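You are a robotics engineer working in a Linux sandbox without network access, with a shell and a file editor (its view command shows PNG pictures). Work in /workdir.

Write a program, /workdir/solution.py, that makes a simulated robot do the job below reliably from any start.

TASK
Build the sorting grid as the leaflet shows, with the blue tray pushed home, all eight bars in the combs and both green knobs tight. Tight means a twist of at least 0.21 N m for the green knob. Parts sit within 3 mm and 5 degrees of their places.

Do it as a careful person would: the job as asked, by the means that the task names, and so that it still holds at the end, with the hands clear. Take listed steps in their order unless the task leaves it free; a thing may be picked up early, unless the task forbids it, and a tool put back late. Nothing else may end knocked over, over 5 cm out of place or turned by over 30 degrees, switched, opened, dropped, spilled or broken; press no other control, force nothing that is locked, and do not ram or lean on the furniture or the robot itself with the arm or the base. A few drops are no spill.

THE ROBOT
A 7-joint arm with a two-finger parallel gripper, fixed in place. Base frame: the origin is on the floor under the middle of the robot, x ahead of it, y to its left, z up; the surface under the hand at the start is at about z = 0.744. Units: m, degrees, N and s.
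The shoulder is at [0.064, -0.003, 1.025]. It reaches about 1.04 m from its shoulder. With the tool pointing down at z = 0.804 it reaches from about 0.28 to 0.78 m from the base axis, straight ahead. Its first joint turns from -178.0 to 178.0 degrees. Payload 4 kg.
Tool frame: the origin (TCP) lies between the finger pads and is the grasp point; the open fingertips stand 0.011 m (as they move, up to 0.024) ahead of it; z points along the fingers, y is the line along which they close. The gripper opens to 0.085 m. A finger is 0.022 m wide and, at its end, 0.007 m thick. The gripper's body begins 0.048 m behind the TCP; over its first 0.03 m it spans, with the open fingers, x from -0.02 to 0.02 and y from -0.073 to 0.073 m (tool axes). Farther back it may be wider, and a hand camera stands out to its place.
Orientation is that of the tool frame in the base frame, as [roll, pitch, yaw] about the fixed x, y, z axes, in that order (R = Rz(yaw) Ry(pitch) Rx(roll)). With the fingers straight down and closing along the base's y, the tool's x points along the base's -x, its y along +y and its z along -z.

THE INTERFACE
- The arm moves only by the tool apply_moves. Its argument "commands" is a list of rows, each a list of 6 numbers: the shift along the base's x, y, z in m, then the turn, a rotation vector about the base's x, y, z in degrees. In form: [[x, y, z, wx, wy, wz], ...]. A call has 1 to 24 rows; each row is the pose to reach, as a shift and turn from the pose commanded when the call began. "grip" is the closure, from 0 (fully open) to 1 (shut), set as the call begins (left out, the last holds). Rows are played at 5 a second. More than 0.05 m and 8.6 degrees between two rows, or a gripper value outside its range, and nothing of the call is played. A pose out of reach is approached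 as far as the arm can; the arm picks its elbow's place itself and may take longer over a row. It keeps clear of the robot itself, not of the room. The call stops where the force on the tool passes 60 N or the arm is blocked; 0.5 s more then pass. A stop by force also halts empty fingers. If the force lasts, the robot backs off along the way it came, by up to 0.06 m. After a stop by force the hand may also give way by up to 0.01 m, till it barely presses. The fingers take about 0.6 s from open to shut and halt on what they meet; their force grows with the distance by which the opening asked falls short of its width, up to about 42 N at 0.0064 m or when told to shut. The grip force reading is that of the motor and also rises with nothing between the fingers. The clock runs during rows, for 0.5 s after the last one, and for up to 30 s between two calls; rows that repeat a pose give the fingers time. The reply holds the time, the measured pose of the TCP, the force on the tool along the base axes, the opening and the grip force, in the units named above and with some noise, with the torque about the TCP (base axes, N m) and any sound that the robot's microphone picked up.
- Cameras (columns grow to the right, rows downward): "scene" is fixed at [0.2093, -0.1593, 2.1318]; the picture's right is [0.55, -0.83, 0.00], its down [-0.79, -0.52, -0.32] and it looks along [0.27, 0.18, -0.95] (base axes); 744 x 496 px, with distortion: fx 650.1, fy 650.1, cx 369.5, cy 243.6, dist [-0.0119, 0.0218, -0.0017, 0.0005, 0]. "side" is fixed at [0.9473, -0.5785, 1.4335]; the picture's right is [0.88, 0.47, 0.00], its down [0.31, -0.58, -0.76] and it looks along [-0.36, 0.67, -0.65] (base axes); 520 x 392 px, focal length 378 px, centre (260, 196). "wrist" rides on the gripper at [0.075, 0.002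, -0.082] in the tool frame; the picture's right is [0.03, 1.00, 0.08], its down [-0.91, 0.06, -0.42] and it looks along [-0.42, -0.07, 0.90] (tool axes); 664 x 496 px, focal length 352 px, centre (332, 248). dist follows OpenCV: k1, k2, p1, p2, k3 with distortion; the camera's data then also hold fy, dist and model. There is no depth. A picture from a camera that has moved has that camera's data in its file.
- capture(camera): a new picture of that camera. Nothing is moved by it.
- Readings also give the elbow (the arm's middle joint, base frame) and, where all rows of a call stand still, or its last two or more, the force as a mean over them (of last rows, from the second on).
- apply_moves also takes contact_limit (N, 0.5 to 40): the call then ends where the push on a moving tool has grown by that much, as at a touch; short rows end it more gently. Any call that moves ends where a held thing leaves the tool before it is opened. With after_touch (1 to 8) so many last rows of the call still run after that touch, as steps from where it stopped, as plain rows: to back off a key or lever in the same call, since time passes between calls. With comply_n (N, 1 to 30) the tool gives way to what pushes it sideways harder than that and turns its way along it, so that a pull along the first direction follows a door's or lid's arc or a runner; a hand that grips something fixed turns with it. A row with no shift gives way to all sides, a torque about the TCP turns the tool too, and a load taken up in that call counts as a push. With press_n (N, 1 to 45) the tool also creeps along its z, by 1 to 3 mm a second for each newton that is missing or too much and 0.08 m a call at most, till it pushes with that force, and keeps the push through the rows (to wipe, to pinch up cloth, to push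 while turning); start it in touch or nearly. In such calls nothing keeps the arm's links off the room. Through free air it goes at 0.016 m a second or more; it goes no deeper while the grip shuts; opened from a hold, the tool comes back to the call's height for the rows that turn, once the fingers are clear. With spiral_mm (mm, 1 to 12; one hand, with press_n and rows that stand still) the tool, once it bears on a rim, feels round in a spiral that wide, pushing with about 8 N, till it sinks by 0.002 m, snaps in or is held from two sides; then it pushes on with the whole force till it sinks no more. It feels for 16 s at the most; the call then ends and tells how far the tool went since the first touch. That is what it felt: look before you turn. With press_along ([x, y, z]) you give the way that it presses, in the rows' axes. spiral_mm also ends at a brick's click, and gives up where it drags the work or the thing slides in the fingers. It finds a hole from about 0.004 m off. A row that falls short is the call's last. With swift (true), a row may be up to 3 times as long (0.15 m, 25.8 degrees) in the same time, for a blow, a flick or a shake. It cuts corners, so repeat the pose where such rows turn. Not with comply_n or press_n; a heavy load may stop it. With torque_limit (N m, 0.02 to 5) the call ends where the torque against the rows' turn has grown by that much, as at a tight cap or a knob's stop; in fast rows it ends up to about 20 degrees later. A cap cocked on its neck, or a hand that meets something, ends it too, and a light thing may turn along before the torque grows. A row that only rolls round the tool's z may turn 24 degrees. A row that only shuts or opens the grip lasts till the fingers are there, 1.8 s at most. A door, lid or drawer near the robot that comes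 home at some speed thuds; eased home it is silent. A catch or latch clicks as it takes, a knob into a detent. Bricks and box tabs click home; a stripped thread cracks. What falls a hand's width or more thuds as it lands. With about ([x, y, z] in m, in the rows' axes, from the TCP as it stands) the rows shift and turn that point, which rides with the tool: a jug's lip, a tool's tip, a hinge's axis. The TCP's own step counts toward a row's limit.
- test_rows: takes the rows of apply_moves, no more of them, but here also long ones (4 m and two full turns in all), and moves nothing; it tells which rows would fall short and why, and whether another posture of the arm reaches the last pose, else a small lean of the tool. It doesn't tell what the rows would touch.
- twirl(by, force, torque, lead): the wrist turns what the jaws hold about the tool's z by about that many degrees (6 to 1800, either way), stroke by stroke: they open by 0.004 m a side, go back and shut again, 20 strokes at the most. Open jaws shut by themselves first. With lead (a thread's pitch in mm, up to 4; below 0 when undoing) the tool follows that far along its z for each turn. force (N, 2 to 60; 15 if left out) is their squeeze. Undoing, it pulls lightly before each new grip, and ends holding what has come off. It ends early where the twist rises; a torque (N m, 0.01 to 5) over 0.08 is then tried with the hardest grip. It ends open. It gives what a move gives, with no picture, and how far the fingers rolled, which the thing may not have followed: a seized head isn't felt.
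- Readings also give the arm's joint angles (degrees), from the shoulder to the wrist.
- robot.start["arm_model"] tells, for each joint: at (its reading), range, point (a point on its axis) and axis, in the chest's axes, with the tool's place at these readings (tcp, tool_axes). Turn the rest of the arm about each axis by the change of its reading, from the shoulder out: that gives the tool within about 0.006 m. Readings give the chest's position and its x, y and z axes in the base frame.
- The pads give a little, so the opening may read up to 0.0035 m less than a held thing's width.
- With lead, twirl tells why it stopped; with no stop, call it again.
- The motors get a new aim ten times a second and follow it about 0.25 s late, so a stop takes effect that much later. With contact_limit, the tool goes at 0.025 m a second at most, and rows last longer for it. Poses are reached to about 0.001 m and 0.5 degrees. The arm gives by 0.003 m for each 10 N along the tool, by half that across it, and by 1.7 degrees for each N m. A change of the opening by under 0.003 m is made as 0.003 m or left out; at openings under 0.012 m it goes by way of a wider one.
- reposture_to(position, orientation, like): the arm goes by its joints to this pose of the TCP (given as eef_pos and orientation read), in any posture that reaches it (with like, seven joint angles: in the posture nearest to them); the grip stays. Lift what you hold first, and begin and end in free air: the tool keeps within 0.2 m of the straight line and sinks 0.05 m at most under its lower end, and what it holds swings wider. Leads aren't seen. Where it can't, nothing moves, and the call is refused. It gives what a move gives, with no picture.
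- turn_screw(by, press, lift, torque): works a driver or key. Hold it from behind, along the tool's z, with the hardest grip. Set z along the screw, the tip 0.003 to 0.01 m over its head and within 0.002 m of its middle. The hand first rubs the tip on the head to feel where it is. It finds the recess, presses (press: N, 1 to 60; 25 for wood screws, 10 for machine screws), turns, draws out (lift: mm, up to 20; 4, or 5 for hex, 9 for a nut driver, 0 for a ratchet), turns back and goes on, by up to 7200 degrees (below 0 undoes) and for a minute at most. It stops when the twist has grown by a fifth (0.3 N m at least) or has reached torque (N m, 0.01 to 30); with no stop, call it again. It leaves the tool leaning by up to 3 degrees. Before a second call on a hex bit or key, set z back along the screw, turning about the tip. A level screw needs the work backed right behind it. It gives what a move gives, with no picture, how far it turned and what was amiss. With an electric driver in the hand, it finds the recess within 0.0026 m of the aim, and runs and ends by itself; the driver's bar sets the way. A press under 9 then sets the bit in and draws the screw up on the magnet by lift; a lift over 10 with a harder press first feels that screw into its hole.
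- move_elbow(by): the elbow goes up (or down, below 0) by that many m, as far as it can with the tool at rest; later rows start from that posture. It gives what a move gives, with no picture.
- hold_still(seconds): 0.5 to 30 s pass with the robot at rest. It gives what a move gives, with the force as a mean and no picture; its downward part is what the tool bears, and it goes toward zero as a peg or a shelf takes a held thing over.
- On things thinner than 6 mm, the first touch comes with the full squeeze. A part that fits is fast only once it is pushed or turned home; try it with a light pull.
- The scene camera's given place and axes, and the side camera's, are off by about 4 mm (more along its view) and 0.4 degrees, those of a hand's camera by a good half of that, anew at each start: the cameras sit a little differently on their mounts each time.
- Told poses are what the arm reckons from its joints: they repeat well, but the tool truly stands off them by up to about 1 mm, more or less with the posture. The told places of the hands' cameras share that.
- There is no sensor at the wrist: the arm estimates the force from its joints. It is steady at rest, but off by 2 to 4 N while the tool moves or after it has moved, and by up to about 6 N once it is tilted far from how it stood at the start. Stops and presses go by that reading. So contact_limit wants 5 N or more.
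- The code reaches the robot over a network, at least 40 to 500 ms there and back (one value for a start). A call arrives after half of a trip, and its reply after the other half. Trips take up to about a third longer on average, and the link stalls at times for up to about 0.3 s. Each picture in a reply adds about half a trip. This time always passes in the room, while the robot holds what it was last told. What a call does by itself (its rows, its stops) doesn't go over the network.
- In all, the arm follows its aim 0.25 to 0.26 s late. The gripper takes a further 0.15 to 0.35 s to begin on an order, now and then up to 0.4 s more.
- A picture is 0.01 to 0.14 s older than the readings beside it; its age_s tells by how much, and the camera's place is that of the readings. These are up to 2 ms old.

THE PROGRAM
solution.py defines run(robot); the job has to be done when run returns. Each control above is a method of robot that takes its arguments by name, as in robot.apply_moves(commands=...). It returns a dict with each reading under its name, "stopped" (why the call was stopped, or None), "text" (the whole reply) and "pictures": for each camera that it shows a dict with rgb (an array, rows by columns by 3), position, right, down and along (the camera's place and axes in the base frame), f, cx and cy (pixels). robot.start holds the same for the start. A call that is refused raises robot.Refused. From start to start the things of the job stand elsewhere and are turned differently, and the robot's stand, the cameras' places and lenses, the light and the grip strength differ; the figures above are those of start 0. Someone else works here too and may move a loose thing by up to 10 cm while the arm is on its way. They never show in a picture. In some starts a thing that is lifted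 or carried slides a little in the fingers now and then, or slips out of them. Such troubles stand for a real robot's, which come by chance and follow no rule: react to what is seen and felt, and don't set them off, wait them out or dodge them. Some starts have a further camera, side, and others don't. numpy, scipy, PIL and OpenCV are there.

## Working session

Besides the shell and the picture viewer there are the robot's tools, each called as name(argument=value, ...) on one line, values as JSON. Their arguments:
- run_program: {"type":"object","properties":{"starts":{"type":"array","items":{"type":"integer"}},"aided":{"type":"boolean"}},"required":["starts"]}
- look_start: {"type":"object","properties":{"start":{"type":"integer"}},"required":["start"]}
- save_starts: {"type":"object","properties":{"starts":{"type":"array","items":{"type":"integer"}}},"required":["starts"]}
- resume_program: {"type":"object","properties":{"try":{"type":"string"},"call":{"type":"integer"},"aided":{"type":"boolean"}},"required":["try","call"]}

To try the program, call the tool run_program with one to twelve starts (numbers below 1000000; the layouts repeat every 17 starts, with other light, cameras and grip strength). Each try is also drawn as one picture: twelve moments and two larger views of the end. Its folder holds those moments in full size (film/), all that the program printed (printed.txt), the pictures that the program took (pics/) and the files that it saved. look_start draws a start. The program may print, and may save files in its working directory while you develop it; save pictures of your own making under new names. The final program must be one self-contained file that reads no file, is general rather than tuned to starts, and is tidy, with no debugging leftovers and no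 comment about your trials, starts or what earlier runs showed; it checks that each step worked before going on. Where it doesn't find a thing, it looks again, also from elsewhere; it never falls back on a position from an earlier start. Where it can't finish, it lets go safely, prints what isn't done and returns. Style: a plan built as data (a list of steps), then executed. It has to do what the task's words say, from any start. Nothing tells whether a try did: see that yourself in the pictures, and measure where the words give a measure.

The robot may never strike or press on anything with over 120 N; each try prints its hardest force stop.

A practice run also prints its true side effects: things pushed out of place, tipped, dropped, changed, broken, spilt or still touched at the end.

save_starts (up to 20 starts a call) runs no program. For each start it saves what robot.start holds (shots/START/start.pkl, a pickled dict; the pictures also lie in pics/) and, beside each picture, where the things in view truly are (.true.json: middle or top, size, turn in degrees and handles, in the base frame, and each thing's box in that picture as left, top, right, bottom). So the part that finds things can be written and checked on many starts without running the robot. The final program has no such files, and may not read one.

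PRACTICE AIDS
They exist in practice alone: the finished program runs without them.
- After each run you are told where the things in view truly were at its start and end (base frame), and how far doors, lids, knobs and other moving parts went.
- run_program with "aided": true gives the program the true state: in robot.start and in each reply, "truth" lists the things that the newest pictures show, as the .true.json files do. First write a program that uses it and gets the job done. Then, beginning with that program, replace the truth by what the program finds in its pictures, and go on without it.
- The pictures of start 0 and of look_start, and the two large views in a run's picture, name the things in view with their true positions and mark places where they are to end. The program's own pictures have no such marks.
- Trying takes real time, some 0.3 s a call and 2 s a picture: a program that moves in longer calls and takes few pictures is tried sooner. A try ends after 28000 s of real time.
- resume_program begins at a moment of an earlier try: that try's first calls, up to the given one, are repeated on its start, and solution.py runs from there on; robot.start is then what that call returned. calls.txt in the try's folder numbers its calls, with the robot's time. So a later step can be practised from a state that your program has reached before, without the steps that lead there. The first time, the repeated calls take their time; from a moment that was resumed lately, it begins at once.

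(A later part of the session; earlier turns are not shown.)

View /workdir/v/a.png

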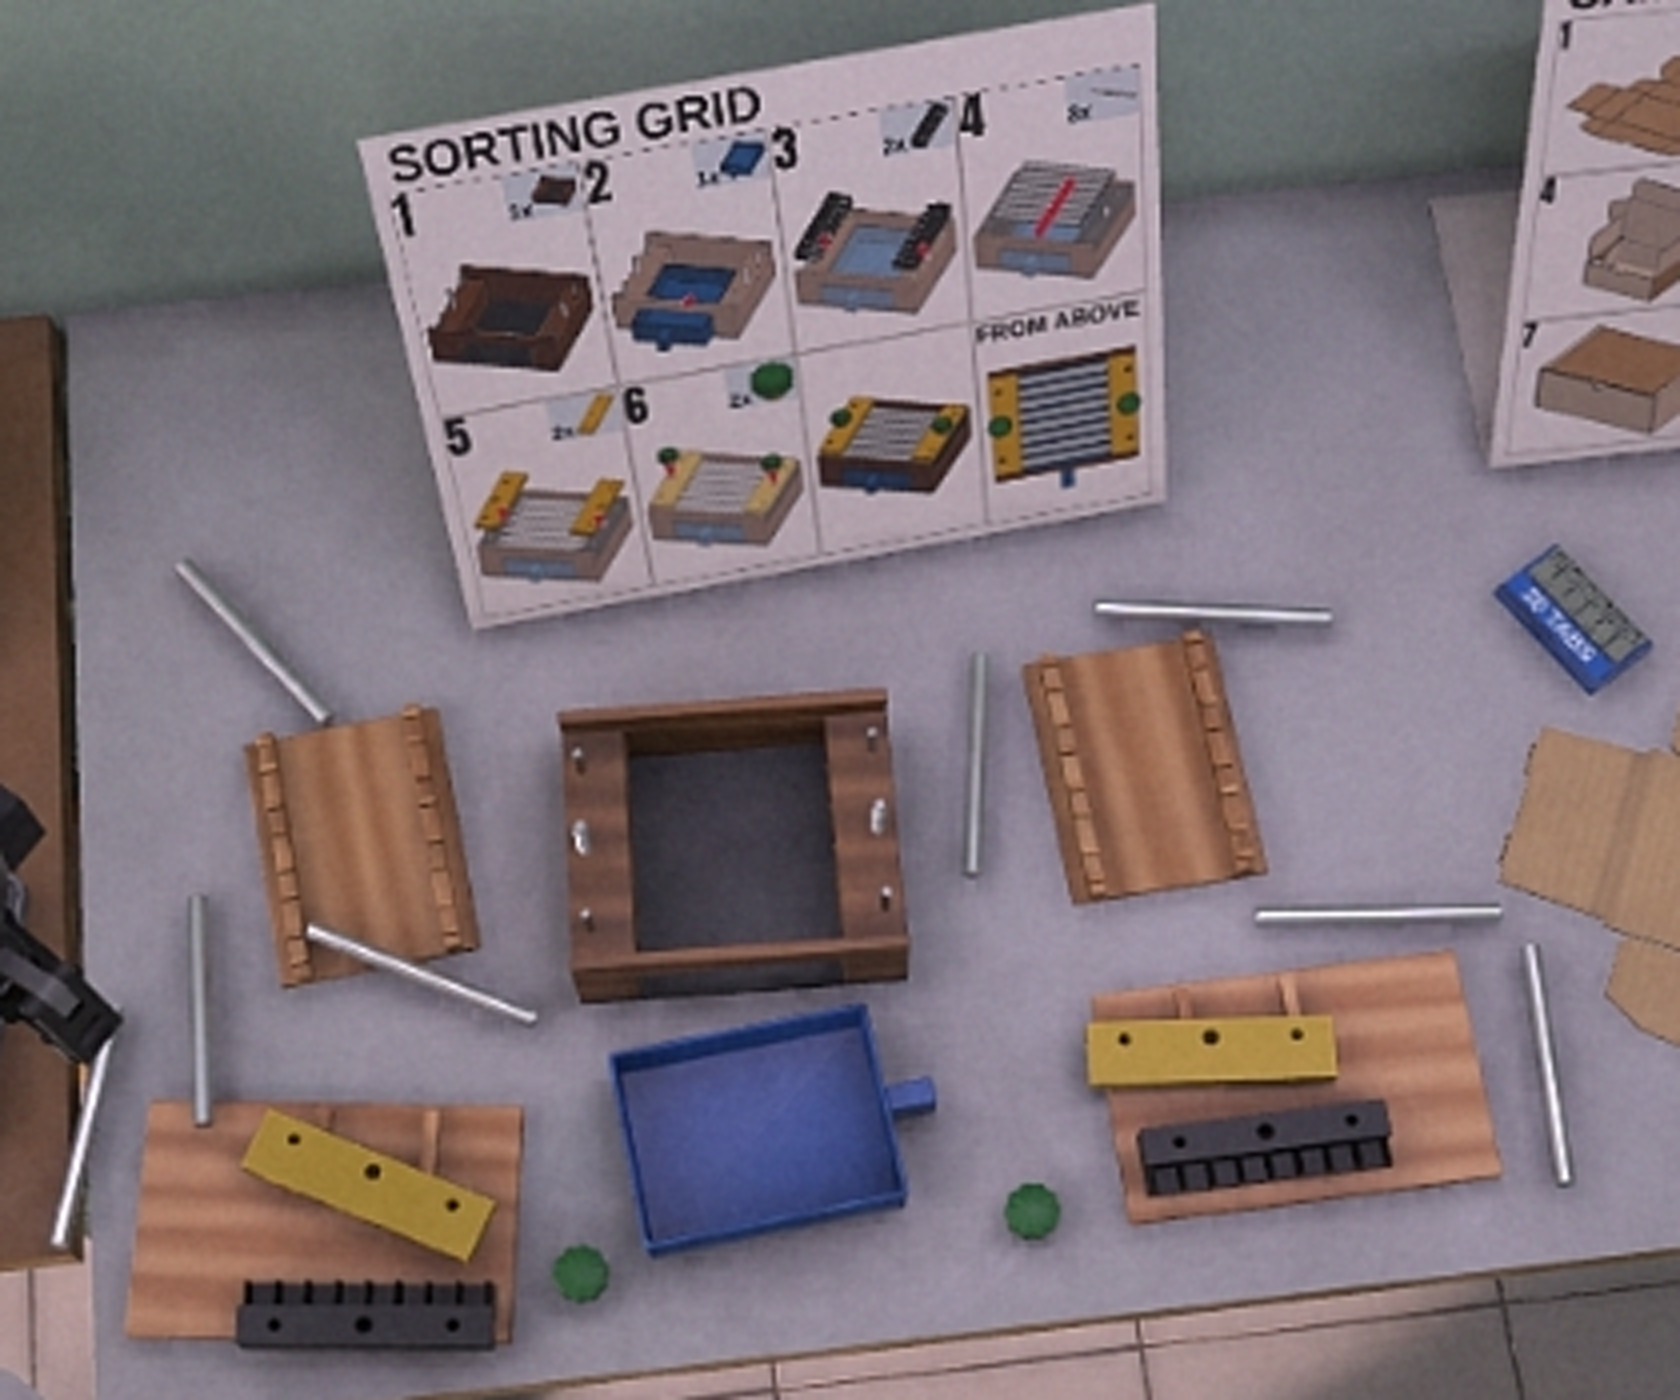

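View /workdir/v/sc0.png

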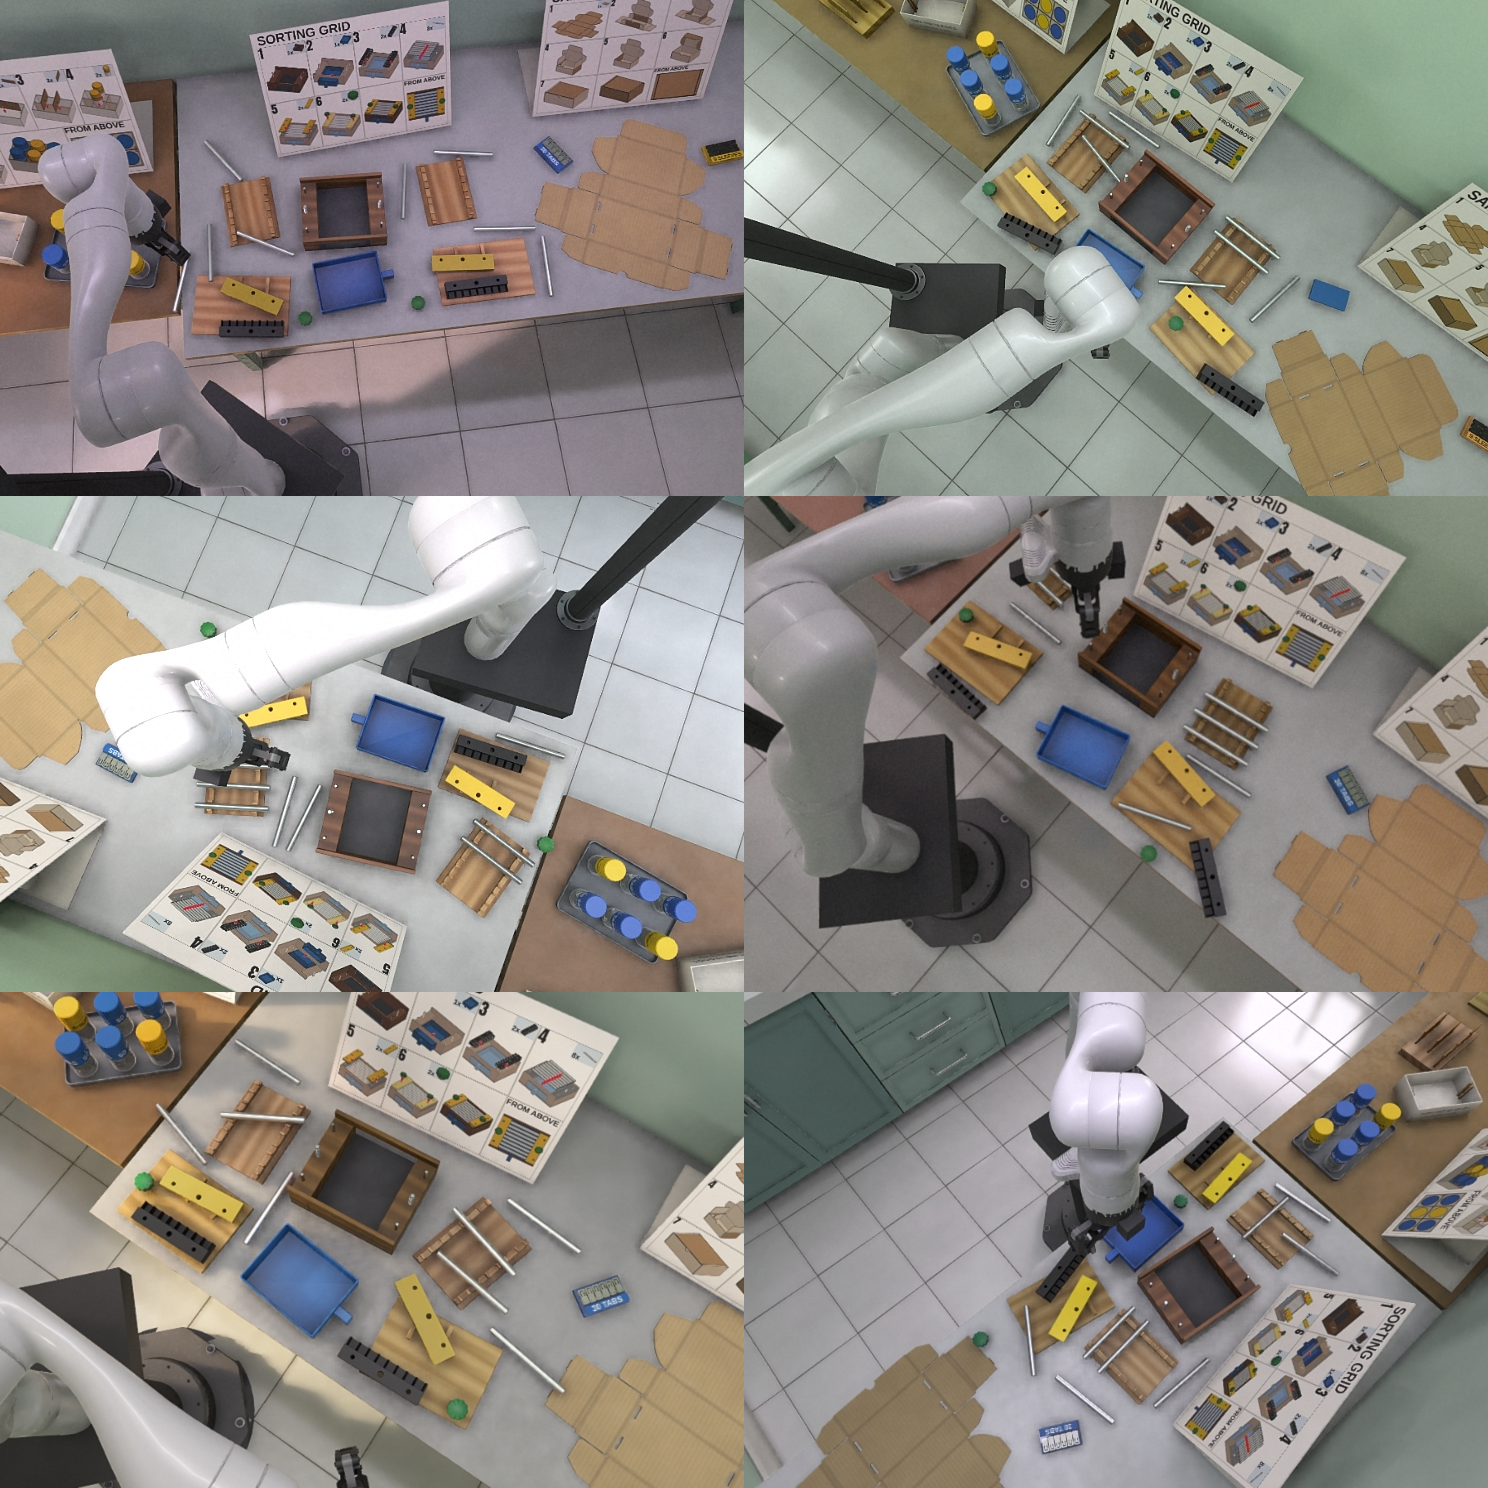

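View /workdir/v/sc1.png

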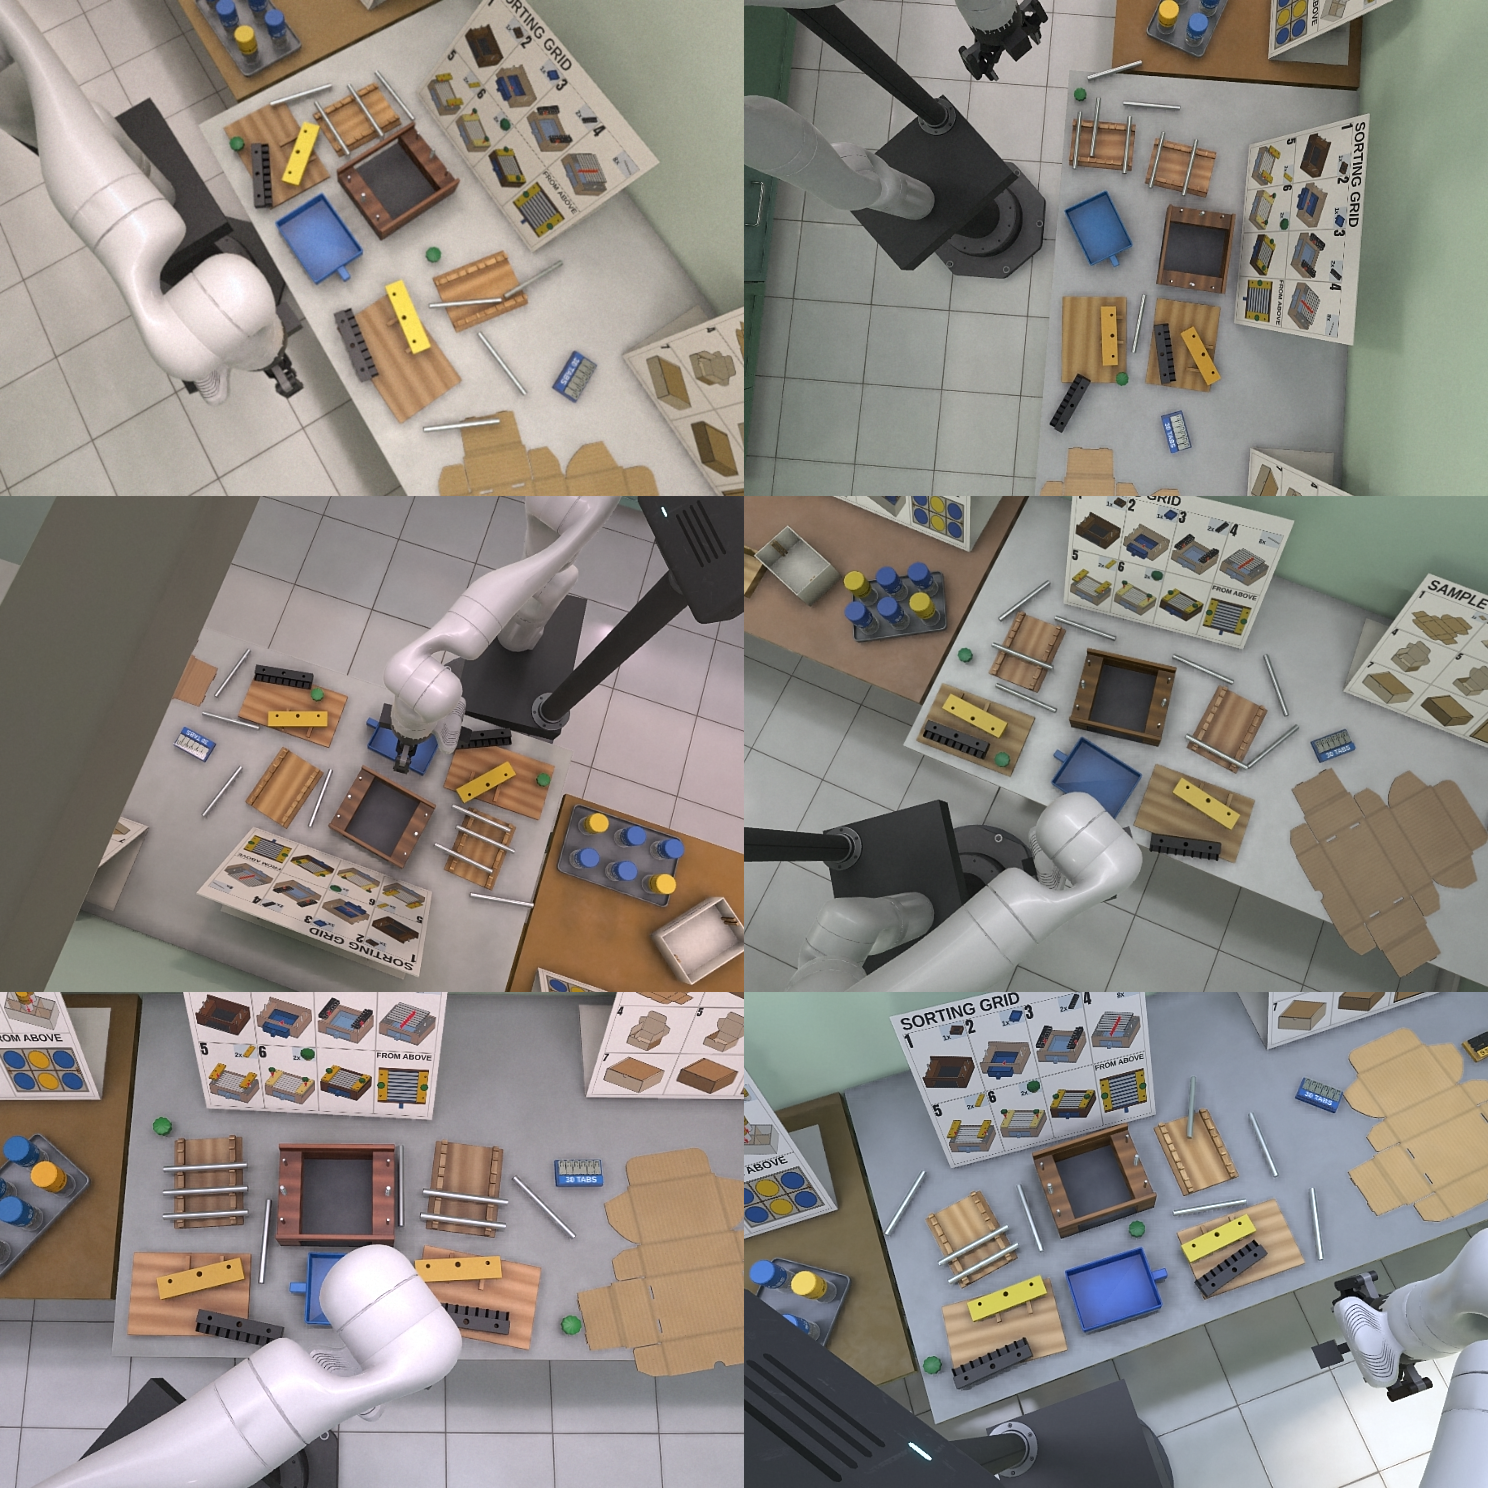

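View /workdir/v/sc2.png

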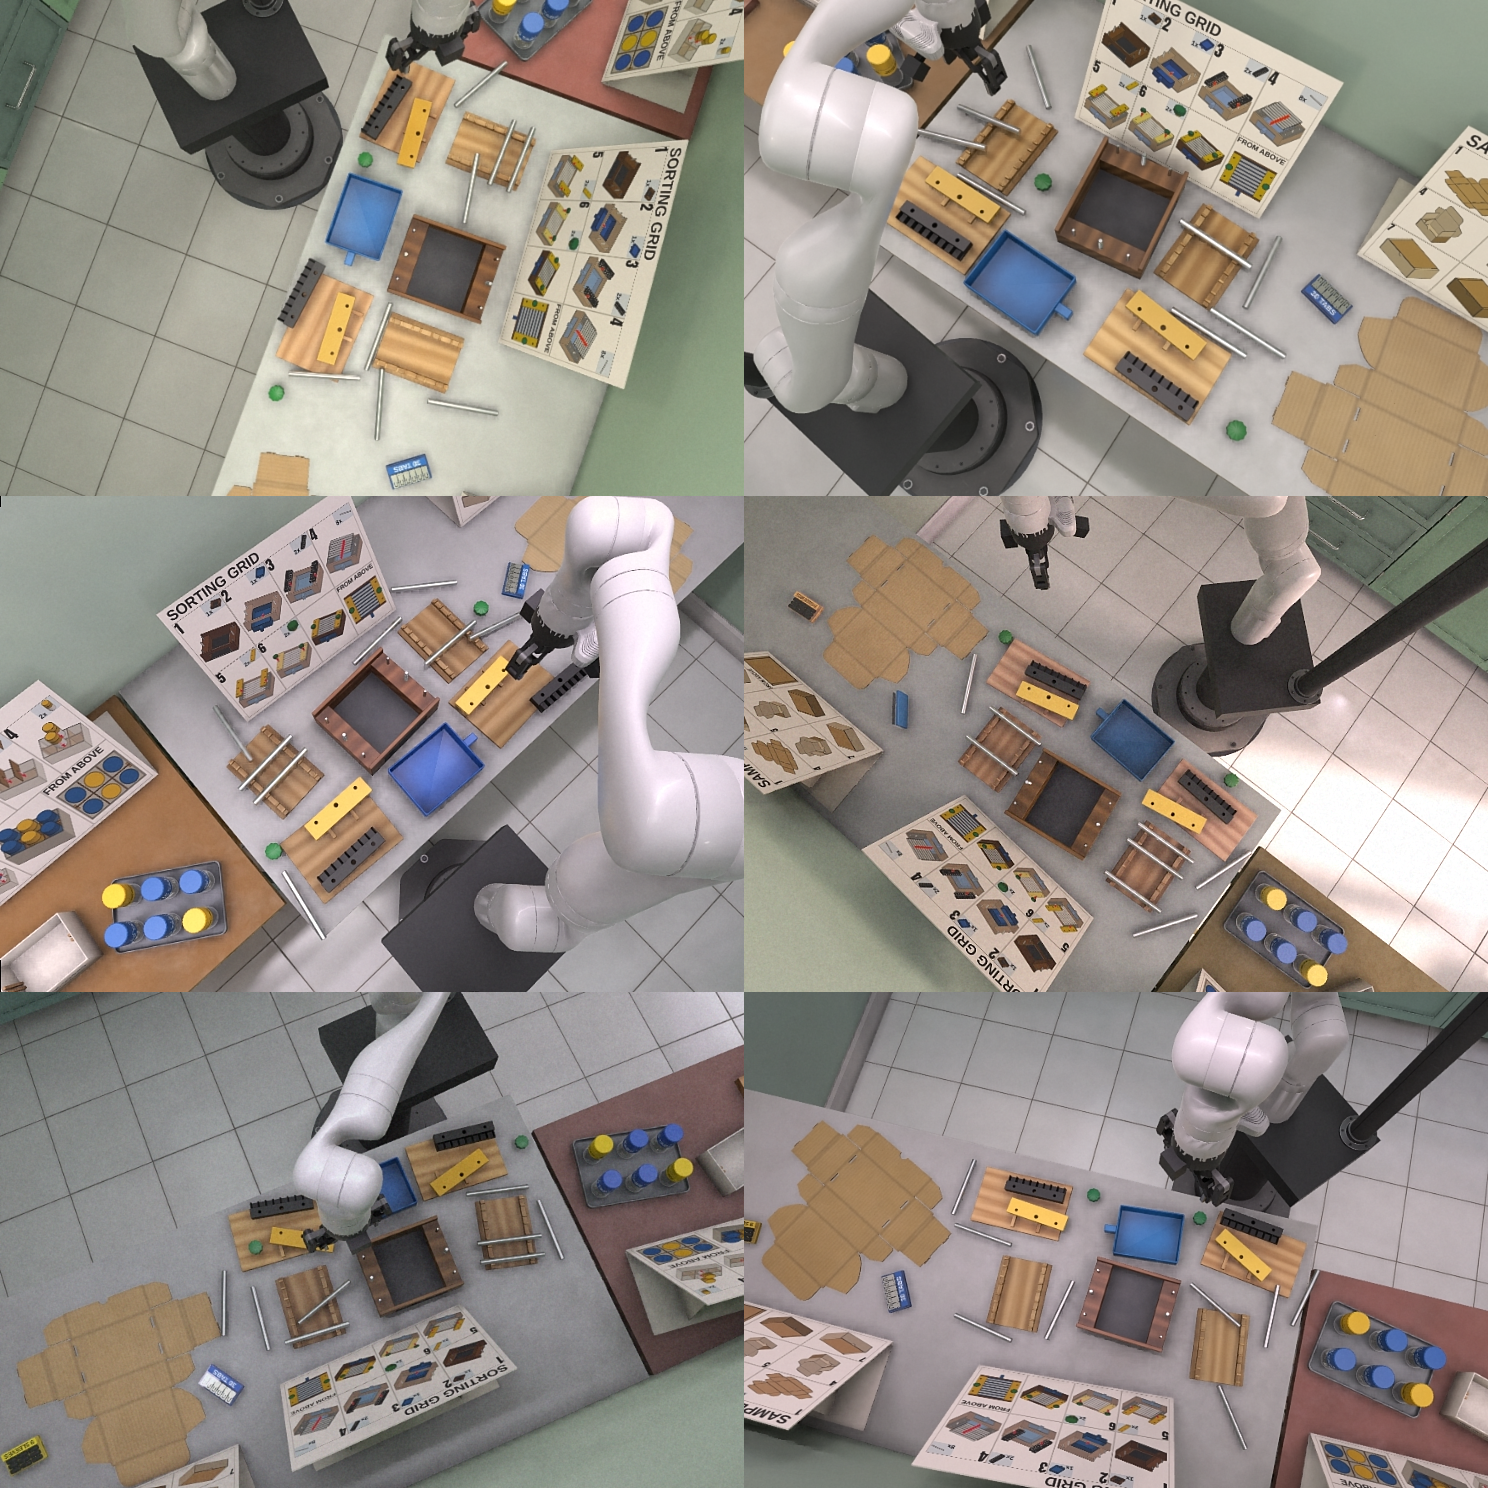

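```bash
cd /workdir; cat > truth.py <<'E'
import json,glob
def truth(i):
    out=[]
    for f in sorted(glob.glob(f'/workdir/shots/{i}/pics/*.true.json')):
        for t in json.load(open(f))['things']:
            if not any(o['name']==t['name'] and o['centre']==t['centre'] for o in out): out.append(t)
    return out
E
python3 -c "
from truth import *
import numpy as np
for i in range(20):
    T=truth(i)
    fr=[t for t in T if 'frame' in t['name']][0]
    tr=[t for t in T if 'tray' in t['name']][0]
    a=np.radians(fr['yaw']);R=np.array([[np.cos(a),np.sin(a)],[-np.sin(a),np.cos(a)]])
    print(i,len(T),fr['centre'],fr['size'],fr['yaw'],fr['foot_top_z'][0],'tray',tr['size'],np.round(R@(np.array(tr['centre'][:2])-fr['centre'][:2]),3),(tr['yaw']-fr['yaw']+180)%360-180,'robot',np.round(R@(np.array([.064,0])-fr['centre'][:2]),2))
    print('    ',[ (t['name'][:1]+t['name'].split()[-1][0],round(float(np.hypot(t['centre'][0]-.064,t['centre'][1])),2)) for t in T if not .3<np.hypot(t['centre'][0]-.064,t['centre'][1])<.7], {t['name'].split()[-1]:t['size'] for t in T[2:]}, [(t['name'],t['tilt']) for t in T if t['tilt']>2 and 'bar' not in t['name']])
"

```

```text
0 16 [0.624, 0.186, 0.783] [0.184, 0.154, 0.078] -52.0 0.744 tray [0.111, 0.171, 0.034] [ 0.015 -0.16 ] 97.0 robot [-0.2  -0.56]
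     [('gb', 0.72), ('gb', 0.75), ('gb', 0.75), ('gb', 0.85)] {'comb': [0.035, 0.136, 0.017], 'strip': [0.035, 0.136, 0.009], 'bar': [0.138, 0.011, 0.011], 'knob': [0.029, 0.028, 0.02]} []
1 16 [0.539, 0.348, 0.79] [0.209, 0.174, 0.089] -40.0 0.746 tray [0.126, 0.194, 0.039] [ 0.013 -0.195] 96.0 robot [-0.14 -0.57]
     [('gb', 0.7), ('gb', 0.77), ('gb', 0.72), ('gb', 0.76)] {'comb': [0.04, 0.154, 0.02], 'strip': [0.04, 0.154, 0.011], 'bar': [0.157, 0.013, 0.013], 'knob': [0.033, 0.032, 0.023]} [('black comb', 5)]
2 16 [0.49, -0.116, 0.776] [0.195, 0.163, 0.083] -86.0 0.735 tray [0.118, 0.181, 0.036] [ 0.001 -0.186] 84.0 robot [-0.15 -0.42]
     [('bt', 0.27), ('bc', 0.24), ('gb', 0.24)] {'comb': [0.037, 0.144, 0.018], 'strip': [0.037, 0.144, 0.01], 'bar': [0.147, 0.012, 0.012], 'knob': [0.031, 0.03, 0.021]} []
3 16 [0.568, 0.313, 0.787] [0.189, 0.158, 0.08] -44.0 0.747 tray [0.114, 0.175, 0.035] [ 0.008 -0.214] -79.0 robot [-0.15 -0.58]
     [('gb', 0.7)] {'comb': [0.036, 0.139, 0.018], 'strip': [0.036, 0.139, 0.01], 'bar': [0.142, 0.012, 0.012], 'knob': [0.03, 0.029, 0.02]} [('black comb', 5)]
4 16 [0.611, 0.267, 0.784] [0.205, 0.171, 0.087] 139.0 0.741 tray [0.123, 0.19, 0.038] [-0.002  0.206] -100.0 robot [0.24 0.56]
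     [('gb', 0.85), ('gb', 0.75), ('gb', 0.74)] {'comb': [0.039, 0.151, 0.019], 'strip': [0.039, 0.151, 0.011], 'bar': [0.154, 0.013, 0.013], 'knob': [0.033, 0.031, 0.022]} []
5 16 [0.52, -0.097, 0.79] [0.207, 0.173, 0.088] -96.0 0.745 tray [0.125, 0.192, 0.038] [ 0.039 -0.18 ] 99.0 robot [-0.05 -0.46]
     [('bt', 0.3), ('bc', 0.28), ('gk', 0.27)] {'comb': [0.04, 0.153, 0.019], 'strip': [0.04, 0.153, 0.011], 'bar': [0.156, 0.013, 0.013], 'knob': [0.033, 0.032, 0.022]} []
6 16 [0.491, -0.26, 0.785] [0.187, 0.156, 0.08] -179.0 0.745 tray [0.112, 0.173, 0.035] [0.193 0.021] -180.0 robot [ 0.42 -0.27]
     [('bc', 0.23), ('gb', 0.77), ('gb', 0.76), ('gb', 0.78), ('gk', 0.2)] {'comb': [0.036, 0.137, 0.017], 'strip': [0.036, 0.137, 0.01], 'bar': [0.14, 0.012, 0.012], 'knob': [0.03, 0.028, 0.02]} []
7 16 [0.586, 0.407, 0.781] [0.179, 0.15, 0.076] -51.0 0.742 tray [0.108, 0.166, 0.033] [-0.005 -0.219] 125.0 robot [-0.01 -0.66]
     [('ys', 0.75)] {'comb': [0.034, 0.132, 0.017], 'strip': [0.034, 0.132, 0.009], 'bar': [0.135, 0.011, 0.011], 'knob': [0.029, 0.027, 0.019]} [('black comb', 4)]
8 16 [0.261, 0.506, 0.772] [0.183, 0.153, 0.078] 165.0 0.733 tray [0.111, 0.17, 0.034] [-0.053  0.181] -88.0 robot [0.06 0.54]
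     [('bc', 0.27), ('gb', 0.78)] {'comb': [0.035, 0.135, 0.017], 'strip': [0.035, 0.135, 0.009], 'bar': [0.138, 0.011, 0.011], 'knob': [0.029, 0.028, 0.02]} [('black comb', 10)]
9 16 [0.596, 0.319, 0.772] [0.194, 0.162, 0.083] -29.0 0.731 tray [0.117, 0.18, 0.036] [-0.027 -0.178] -109.0 robot [-0.31 -0.54]
     [('gb', 0.71), ('gb', 0.72), ('gb', 0.71), ('gb', 0.91), ('gb', 0.83), ('gb', 0.8)] {'comb': [0.037, 0.143, 0.018], 'strip': [0.037, 0.143, 0.01], 'bar': [0.146, 0.012, 0.012], 'knob': [0.031, 0.03, 0.021]} [('black comb', 13)]
10 16 [0.61, 0.172, 0.787] [0.202, 0.168, 0.086] -50.0 0.744 tray [0.122, 0.187, 0.037] [ 0.015 -0.163] -92.0 robot [-0.22 -0.53]
     [('gb', 0.78)] {'comb': [0.038, 0.149, 0.019], 'strip': [0.038, 0.149, 0.01], 'bar': [0.152, 0.012, 0.012], 'knob': [0.032, 0.031, 0.022]} []
11 16 [0.232, 0.577, 0.774] [0.189, 0.158, 0.081] 0.0 0.734 tray [0.114, 0.176, 0.035] [-0.021 -0.208] 88.0 robot [-0.17 -0.58]
     [('gb', 0.79), ('gb', 0.75)] {'comb': [0.036, 0.14, 0.018], 'strip': [0.036, 0.14, 0.01], 'bar': [0.143, 0.012, 0.012], 'knob': [0.03, 0.029, 0.021]} []
12 16 [0.64, 0.255, 0.779] [0.195, 0.163, 0.083] 44.0 0.738 tray [0.118, 0.181, 0.036] [-0.192  0.032] 1.0 robot [-0.59  0.22]
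     [('gb', 0.76), ('gb', 0.86)] {'comb': [0.037, 0.144, 0.018], 'strip': [0.037, 0.144, 0.01], 'bar': [0.147, 0.012, 0.012], 'knob': [0.031, 0.03, 0.021]} []
13 16 [0.576, -0.137, 0.782] [0.208, 0.174, 0.089] 13.0 0.738 tray [0.126, 0.193, 0.039] [-0.21   0.093] -9.0 robot [-0.47  0.25]
     [('bc', 0.29), ('gb', 0.72)] {'comb': [0.04, 0.153, 0.02], 'strip': [0.04, 0.153, 0.011], 'bar': [0.157, 0.013, 0.013], 'knob': [0.033, 0.032, 0.023]} []
14 16 [0.517, -0.081, 0.785] [0.204, 0.17, 0.087] -85.0 0.741 tray [0.123, 0.189, 0.038] [ 0.012 -0.176] 84.0 robot [-0.12 -0.44]
     [('bt', 0.3), ('gb', 0.72)] {'comb': [0.039, 0.15, 0.019], 'strip': [0.039, 0.15, 0.011], 'bar': [0.154, 0.013, 0.013], 'knob': [0.033, 0.031, 0.022]} []
15 16 [0.566, 0.39, 0.782] [0.206, 0.172, 0.088] 143.0 0.738 tray [0.124, 0.191, 0.038] [0.046 0.214] -101.0 robot [0.17 0.61]
     [('gb', 0.71), ('gb', 0.75), ('gb', 0.72), ('gb', 0.71)] {'comb': [0.039, 0.152, 0.019], 'strip': [0.039, 0.152, 0.011], 'bar': [0.155, 0.013, 0.013], 'knob': [0.033, 0.031, 0.022]} []
16 16 [0.514, -0.2, 0.775] [0.187, 0.156, 0.08] 84.0 0.735 tray [0.113, 0.174, 0.035] [-0.018  0.178] -87.0 robot [0.15 0.47]
     [('bc', 0.24)] {'comb': [0.036, 0.138, 0.018], 'strip': [0.036, 0.138, 0.01], 'bar': [0.141, 0.012, 0.012], 'knob': [0.03, 0.028, 0.02]} []
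17 16 [0.624, 0.186, 0.783] [0.184, 0.154, 0.078] -52.0 0.744 tray [0.111, 0.171, 0.034] [ 0.015 -0.16 ] 97.0 robot [-0.2  -0.56]
     [('gb', 0.72), ('gb', 0.75), ('gb', 0.75), ('gb', 0.85)] {'comb': [0.035, 0.136, 0.017], 'strip': [0.035, 0.136, 0.009], 'bar': [0.138, 0.011, 0.011], 'knob': [0.029, 0.028, 0.02]} []
18 16 [0.539, 0.348, 0.79] [0.209, 0.174, 0.089] -40.0 0.746 tray [0.126, 0.194, 0.039] [ 0.013 -0.195] 96.0 robot [-0.14 -0.57]
     [('gb', 0.7), ('gb', 0.77), ('gb', 0.72), ('gb', 0.76)] {'comb': [0.04, 0.154, 0.02], 'strip': [0.04, 0.154, 0.011], 'bar': [0.157, 0.013, 0.013], 'knob': [0.033, 0.032, 0.023]} [('black comb', 5)]
19 16 [0.49, -0.116, 0.776] [0.195, 0.163, 0.083] -86.0 0.735 tray [0.118, 0.181, 0.036] [ 0.001 -0.186] 84.0 robot [-0.15 -0.42]
     [('bt', 0.27), ('bc', 0.24), ('gb', 0.24)] {'comb': [0.037, 0.144, 0.018], 'strip': [0.037, 0.144, 0.01], 'bar': [0.147, 0.012, 0.012], 'knob': [0.031, 0.03, 0.021]} []
```

look_start(start=10)

```text
clock: 0.0
eef_pos: [0.4564, -0.0555, 1.1012]
orientation: [-180.0, 0.0, -179.9]
ft_force: [0.0, 0.0, 0.0]
moment: [0.0, 0.0, 0.0]
grip_width: 0.0853
grasp_force: 0.0
joint angles: [13.0, 12.2, 27.3, 83.5, -5.6, 85.6, -165.7]
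elbow: [0.1508, 0.015, 1.4349]
chest position: [-0.0, -0.0001, 1.0248]
chest axes: [[1.0, 0.0005, 0.0], [-0.0005, 1.0, 0.0], [0.0, 0.0, 1.0]]
pictures: runs/002_start10/pics/000_scene.png, runs/002_start10/pics/000_wrist.png, runs/002_start10/pics/000_side.png
```

```bash
cd /workdir; python3 -c "
import pickle,numpy as np,cv2
from scipy.spatial.transform import Rotation as Ro
np.set_printoptions(precision=3,suppress=True,linewidth=200)
ims=[]
for i in range(20):
    s=pickle.load(open(f'shots/{i}/start.pkl','rb'))
    R=Ro.from_euler('xyz',s['orientation'],degrees=True).as_matrix();p=s['pictures']['wrist']
    print(i,R.T@(p['position']-s['eef_pos']),R.T@p['along'],R.T@p['right'],p['f'],p['cx'],p['cy'],p.get('dist'),s['joint angles'],s['chest position'])
    ims.append(p['rgb'][:,:,::-1])
a=[ims[i] for i in (2,3,6,9,12,13)]
cv2.imwrite(f'v/a.png',np.vstack([np.hstack(a[2*j:2*j+2]) for j in range(3)]))
"
```

```text
0 [ 0.076  0.002 -0.08 ] [-0.425 -0.065  0.903] [0.027 0.996 0.085] 352.2 332.0 248.0 None [54.4, 15.5, 0.6, 84.4, -0.2, 80.1, 126.1] [0.0, -0.0001, 1.0247]
1 [ 0.08   0.004 -0.082] [-0.502  0.022  0.865] [0.086 0.996 0.025] 374.9 332.0 248.0 None [-38.4, 23.7, -72.9, 92.3, 22.9, 81.1, 143.3] [-0.0, 0.0001, 1.0248]
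2 [ 0.083  0.002 -0.084] [-0.424  0.019  0.905] [0.05  0.999 0.003] 379.9 332.0 248.0 None [-31.4, 26.0, 16.5, 69.7, -7.1, 85.3, -133.1] [-0.0002, -0.0001, 1.0247]
3 [ 0.081  0.002 -0.083] [-0.355  0.061  0.933] [ 0.038  0.998 -0.051] 397.2 332.0 248.0 None [26.5, 26.3, -13.8, 70.9, 6.1, 83.4, 140.3] [0.0, -0.0002, 1.0247]
4 [ 0.085  0.005 -0.084] [-0.428 -0.069  0.901] [0.011 0.997 0.081] 417.0 332.0 248.0 None [-3.8, 27.8, 38.3, 76.4, -17.0, 81.4, -138.6] [0.0001, -0.0002, 1.0247]
5 [ 0.08   0.006 -0.084] [-0.374 -0.006  0.927] [-0.078  0.997 -0.025] 412.1 332.0 248.0 None [-10.5, 13.8, 32.8, 80.2, -7.4, 88.1, -137.2] [-0.0001, 0.0002, 1.0247]
6 [ 0.083  0.004 -0.083] [-0.455 -0.036  0.89 ] [-0.083  0.997 -0.002] 340.3 332.0 248.0 None [-79.8, 19.2, 1.3, 83.0, -0.4, 77.8, -98.8] [0.0, -0.0001, 1.0249]
7 [ 0.081 -0.001 -0.08 ] [-0.478  0.054  0.876] [-0.044  0.995 -0.085] 378.9 332.0 248.0 None [78.2, 6.5, -0.1, 90.3, 0.0, 83.2, 101.8] [-0.0001, -0.0001, 1.0248]
8 [ 0.078  0.001 -0.084] [-0.431 -0.01   0.902] [0.054 0.998 0.037] 397.0 332.0 248.0 None [63.5, 16.8, -0.7, 83.9, 0.2, 79.3, 115.8] [0.0001, -0.0001, 1.0245]
9 [ 0.084 -0.005 -0.082] [-0.408  0.022  0.913] [0.082 0.997 0.013] 371.5 332.0 248.0 None [-41.0, 25.8, -64.6, 92.7, 23.9, 76.6, 153.0] [0.0001, 0.0001, 1.0247]
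10 [ 0.075 -0.001 -0.082] [-0.445  0.045  0.894] [-0.068  0.994 -0.084] 361.9 332.0 248.0 None [13.0, 12.2, 27.3, 83.5, -5.6, 85.6, -165.7] [-0.0, -0.0001, 1.0248]
11 [ 0.083 -0.003 -0.081] [-0.39   0.057  0.919] [ 0.025  0.998 -0.051] 353.0 332.0 248.0 None [-20.8, 23.6, -61.7, 87.7, 20.9, 81.2, 137.9] [0.0001, -0.0002, 1.0248]
12 [ 0.078  0.002 -0.08 ] [-0.475  0.016  0.88 ] [ 0.003  1.    -0.017] 384.0 332.0 248.0 None [55.0, 19.2, 0.0, 87.0, 0.0, 73.7, 125.0] [0.0002, -0.0001, 1.0248]
13 [ 0.078 -0.004 -0.083] [-0.417  0.007  0.909] [ 0.01   1.    -0.003] 405.2 332.0 248.0 None [-12.2, 34.8, -49.7, 78.1, 26.3, 78.9, 142.7] [-0.0, -0.0, 1.0249]
14 [ 0.075  0.005 -0.078] [-0.39  -0.021  0.92 ] [0.07  0.996 0.052] 392.7 332.0 248.0 None [-43.8, 14.2, 2.1, 91.1, -0.5, 74.7, -134.0] [-0.0, 0.0, 1.0248]
15 [ 0.08  -0.004 -0.08 ] [-0.391  0.005  0.92 ] [ 0.002  1.    -0.004] 360.1 332.0 248.0 None [18.4, 28.3, 42.9, 79.1, -19.2, 80.0, -155.6] [-0.0001, 0.0001, 1.0248]
16 [ 0.078  0.004 -0.084] [-0.421 -0.031  0.906] [0.017 0.999 0.042] 404.9 332.0 248.0 None [-21.3, 26.2, 27.3, 67.5, -11.7, 88.8, -133.7] [-0.0001, -0.0001, 1.0247]
17 [ 0.085  0.006 -0.084] [-0.508 -0.02   0.861] [0.074 0.995 0.067] 419.5 332.0 248.0 None [-28.6, 22.6, -64.7, 80.1, 20.3, 89.8, 145.8] [-0.0001, -0.0001, 1.0249]
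18 [ 0.082  0.001 -0.079] [-0.486 -0.001  0.874] [-0.012  1.    -0.006] 403.2 332.0 248.0 None [44.6, 10.9, -5.1, 94.2, 1.0, 75.0, 130.1] [0.0, -0.0001, 1.0249]
19 [ 0.078 -0.002 -0.079] [-0.485  0.038  0.874] [ 0.069  0.998 -0.005] 344.0 332.0 248.0 None [-42.7, 26.1, -83.6, 86.4, 25.9, 90.4, 140.1] [-0.0001, -0.0001, 1.0248]
```

View /workdir/v/a.png

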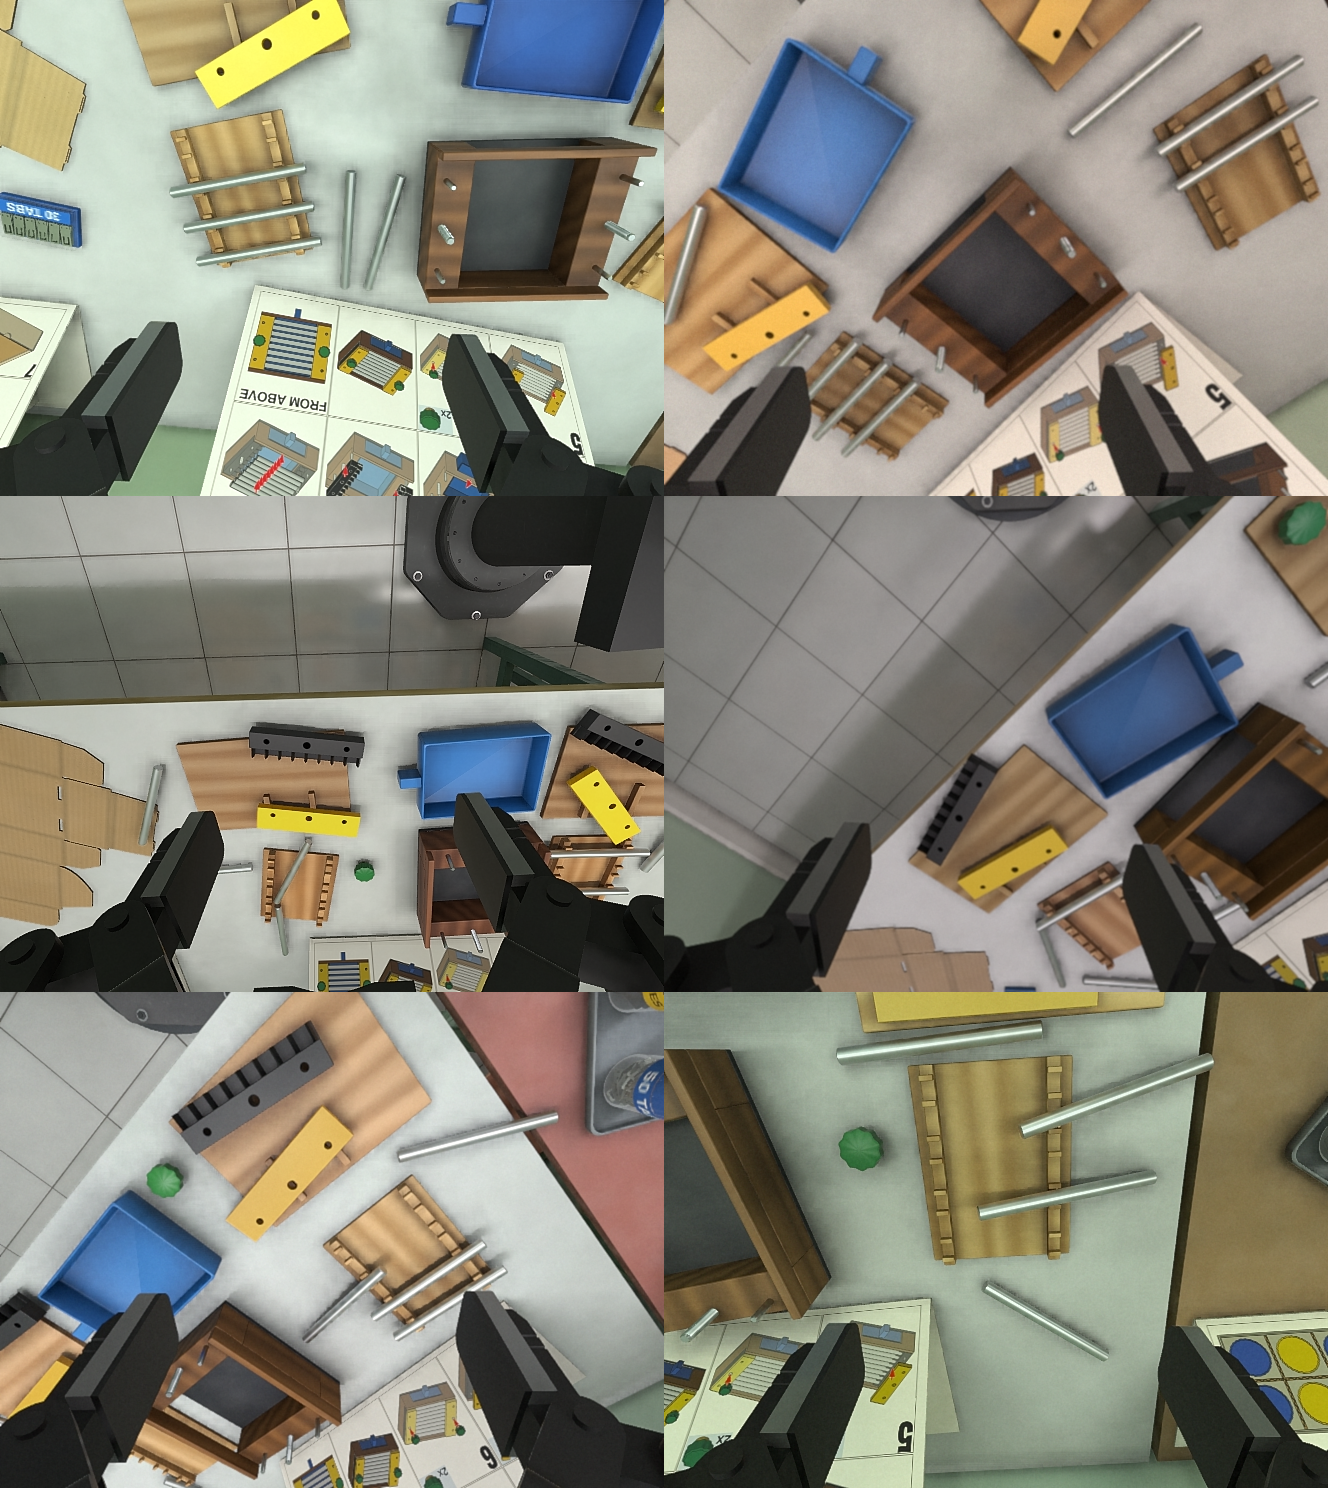

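```bash
cd /workdir; mkdir -p dev; cat > dev/ex_common.py <<'E'
import numpy as np, pickle, time
from scipy.spatial.transform import Rotation as Ro
np.set_printoptions(precision=4,suppress=True,linewidth=200)
def unit(v): v=np.asarray(v,float); return v/np.linalg.norm(v)
def Rz(a): return Ro.from_euler('z',a,degrees=True).as_matrix()
def Rx(a): return Ro.from_euler('x',a,degrees=True).as_matrix()
def Ry(a): return Ro.from_euler('y',a,degrees=True).as_matrix()
DOWN=np.diag([-1.,1,-1])
class A:
    def __init__(s,robot):
        s.r=robot; s.take(robot.start); s.cp=s.p.copy(); s.cR=s.R.copy(); s.n=0; s.shots=[]
        s.truth={}
        w=robot.start['pictures'].get('wrist') or robot.capture(camera='wrist')['pictures']['wrist']
        s.camp=s.R.T@(w['position']-s.p); s.camR=s.R.T@np.c_[w['right'],w['down'],w['along']]
    def take(s,o):
        s.o=o; s.p=np.array(o['eef_pos']); s.R=Ro.from_euler('xyz',o['orientation'],degrees=True).as_matrix(); return o
    def go(s,p,R=None,step=.04,ang=7,hold=0,**k):
        R=s.cR if R is None else R
        while True:
            d=np.asarray(p)-s.cp; w=Ro.from_matrix(R@s.cR.T).as_rotvec(degrees=True)
            n=max(1,int(np.ceil(max(np.linalg.norm(d)/step,np.linalg.norm(w)/ang))))
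            m=min(n,24-hold)
            rows=[list(np.r_[d,w]*(i+1)/n) for i in range(m)]; rows+=[rows[-1]]*hold
            o=s.take(s.r.apply_moves(commands=[[float(x) for x in r] for r in rows],**k))
            if o['stopped']:
                print('STOP',o['stopped']); s.cp=s.p.copy(); s.cR=s.R.copy(); return o
            s.cp=s.cp+d*m/n; s.cR=Ro.from_rotvec(w*m/n,degrees=True).as_matrix()@s.cR
            e=np.linalg.norm(s.cp-s.p)
            if e>.004: print('SHORT',e,o['text']); s.cp=s.p.copy(); s.cR=s.R.copy(); return o
            if m==n: return o
    def say(s,t=''):
        o=s.o; print(t,'t',o['clock'],'p',s.p,'err',(s.p-s.cp)*1000,Ro.from_matrix(s.R@s.cR.T).as_rotvec(degrees=True).round(2),'F',o['ft_force'],'M',o['moment'],'w',o['grip_width'],o['grasp_force'],'q',o['joint angles'])
    def shot(s,name,cam='wrist'):
        o=s.r.capture(camera=cam); s.shots.append((name,cam,o)); pickle.dump(s.shots,open('shots.pkl','wb')); return o
    def look(s,tgt,dist,yaw,tilt):
        R=Rz(yaw)@Ry(-tilt)@DOWN
        ray=R@s.camR@unit([0,-.15,1])
        return s.go(np.asarray(tgt)-ray*dist-R@s.camp,R,hold=2)
E
cat dev/ex_common.py - > solution.py <<'E'
def run(robot):
    a=A(robot); T=robot.start['truth']
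    print(T if not isinstance(T,dict) else T.keys())
    T=T['things'] if isinstance(T,dict) else T
    g=lambda n:[t for t in T if n in t['name']]
    fr=g('frame')[0]; y=fr['yaw']+90
    o=a.look(fr['centre'],.28,y,-15); print(o['text'],o.keys(),o['pictures'].keys()); a.say(); o=a.shot('frame_top'); print(o['text'],o.keys())
    a.look(fr['centre'],.26,y,15); a.say(); a.shot('frame_front')
    a.look(fr['centre'],.26,y+40,25); a.say(); a.shot('frame_fr')
    a.shot('s','side');a.shot('s','scene')
    a.look(fr['centre'],.26,y+75,25); a.say(); a.shot('frame_r')
    a.look(fr['centre'],.3,y,0)
    a.look(fr['centre'],.26,y-40,25); a.say(); a.shot('frame_fl')
    a.shot('s','side');a.shot('s','scene')
    c=np.array(fr['centre'])+Rz(y)@[.2,0,.1]
    a.look(c,.33,y,25); a.say(); a.shot('leaf')
    for n,d in (('tray',.22),('comb',.17),('strip',.17),('knob',.15)):
        t=g(n)[-1]
        for yy,ti in ((0,-15),(50,10),(-50,10)):
            a.look(t['centre'],d+.02*(ti>0),y+yy,ti); a.say(n); a.shot(n)
    a.shot('s','side');a.shot('s','scene')
E
```

```text
(no output)
```

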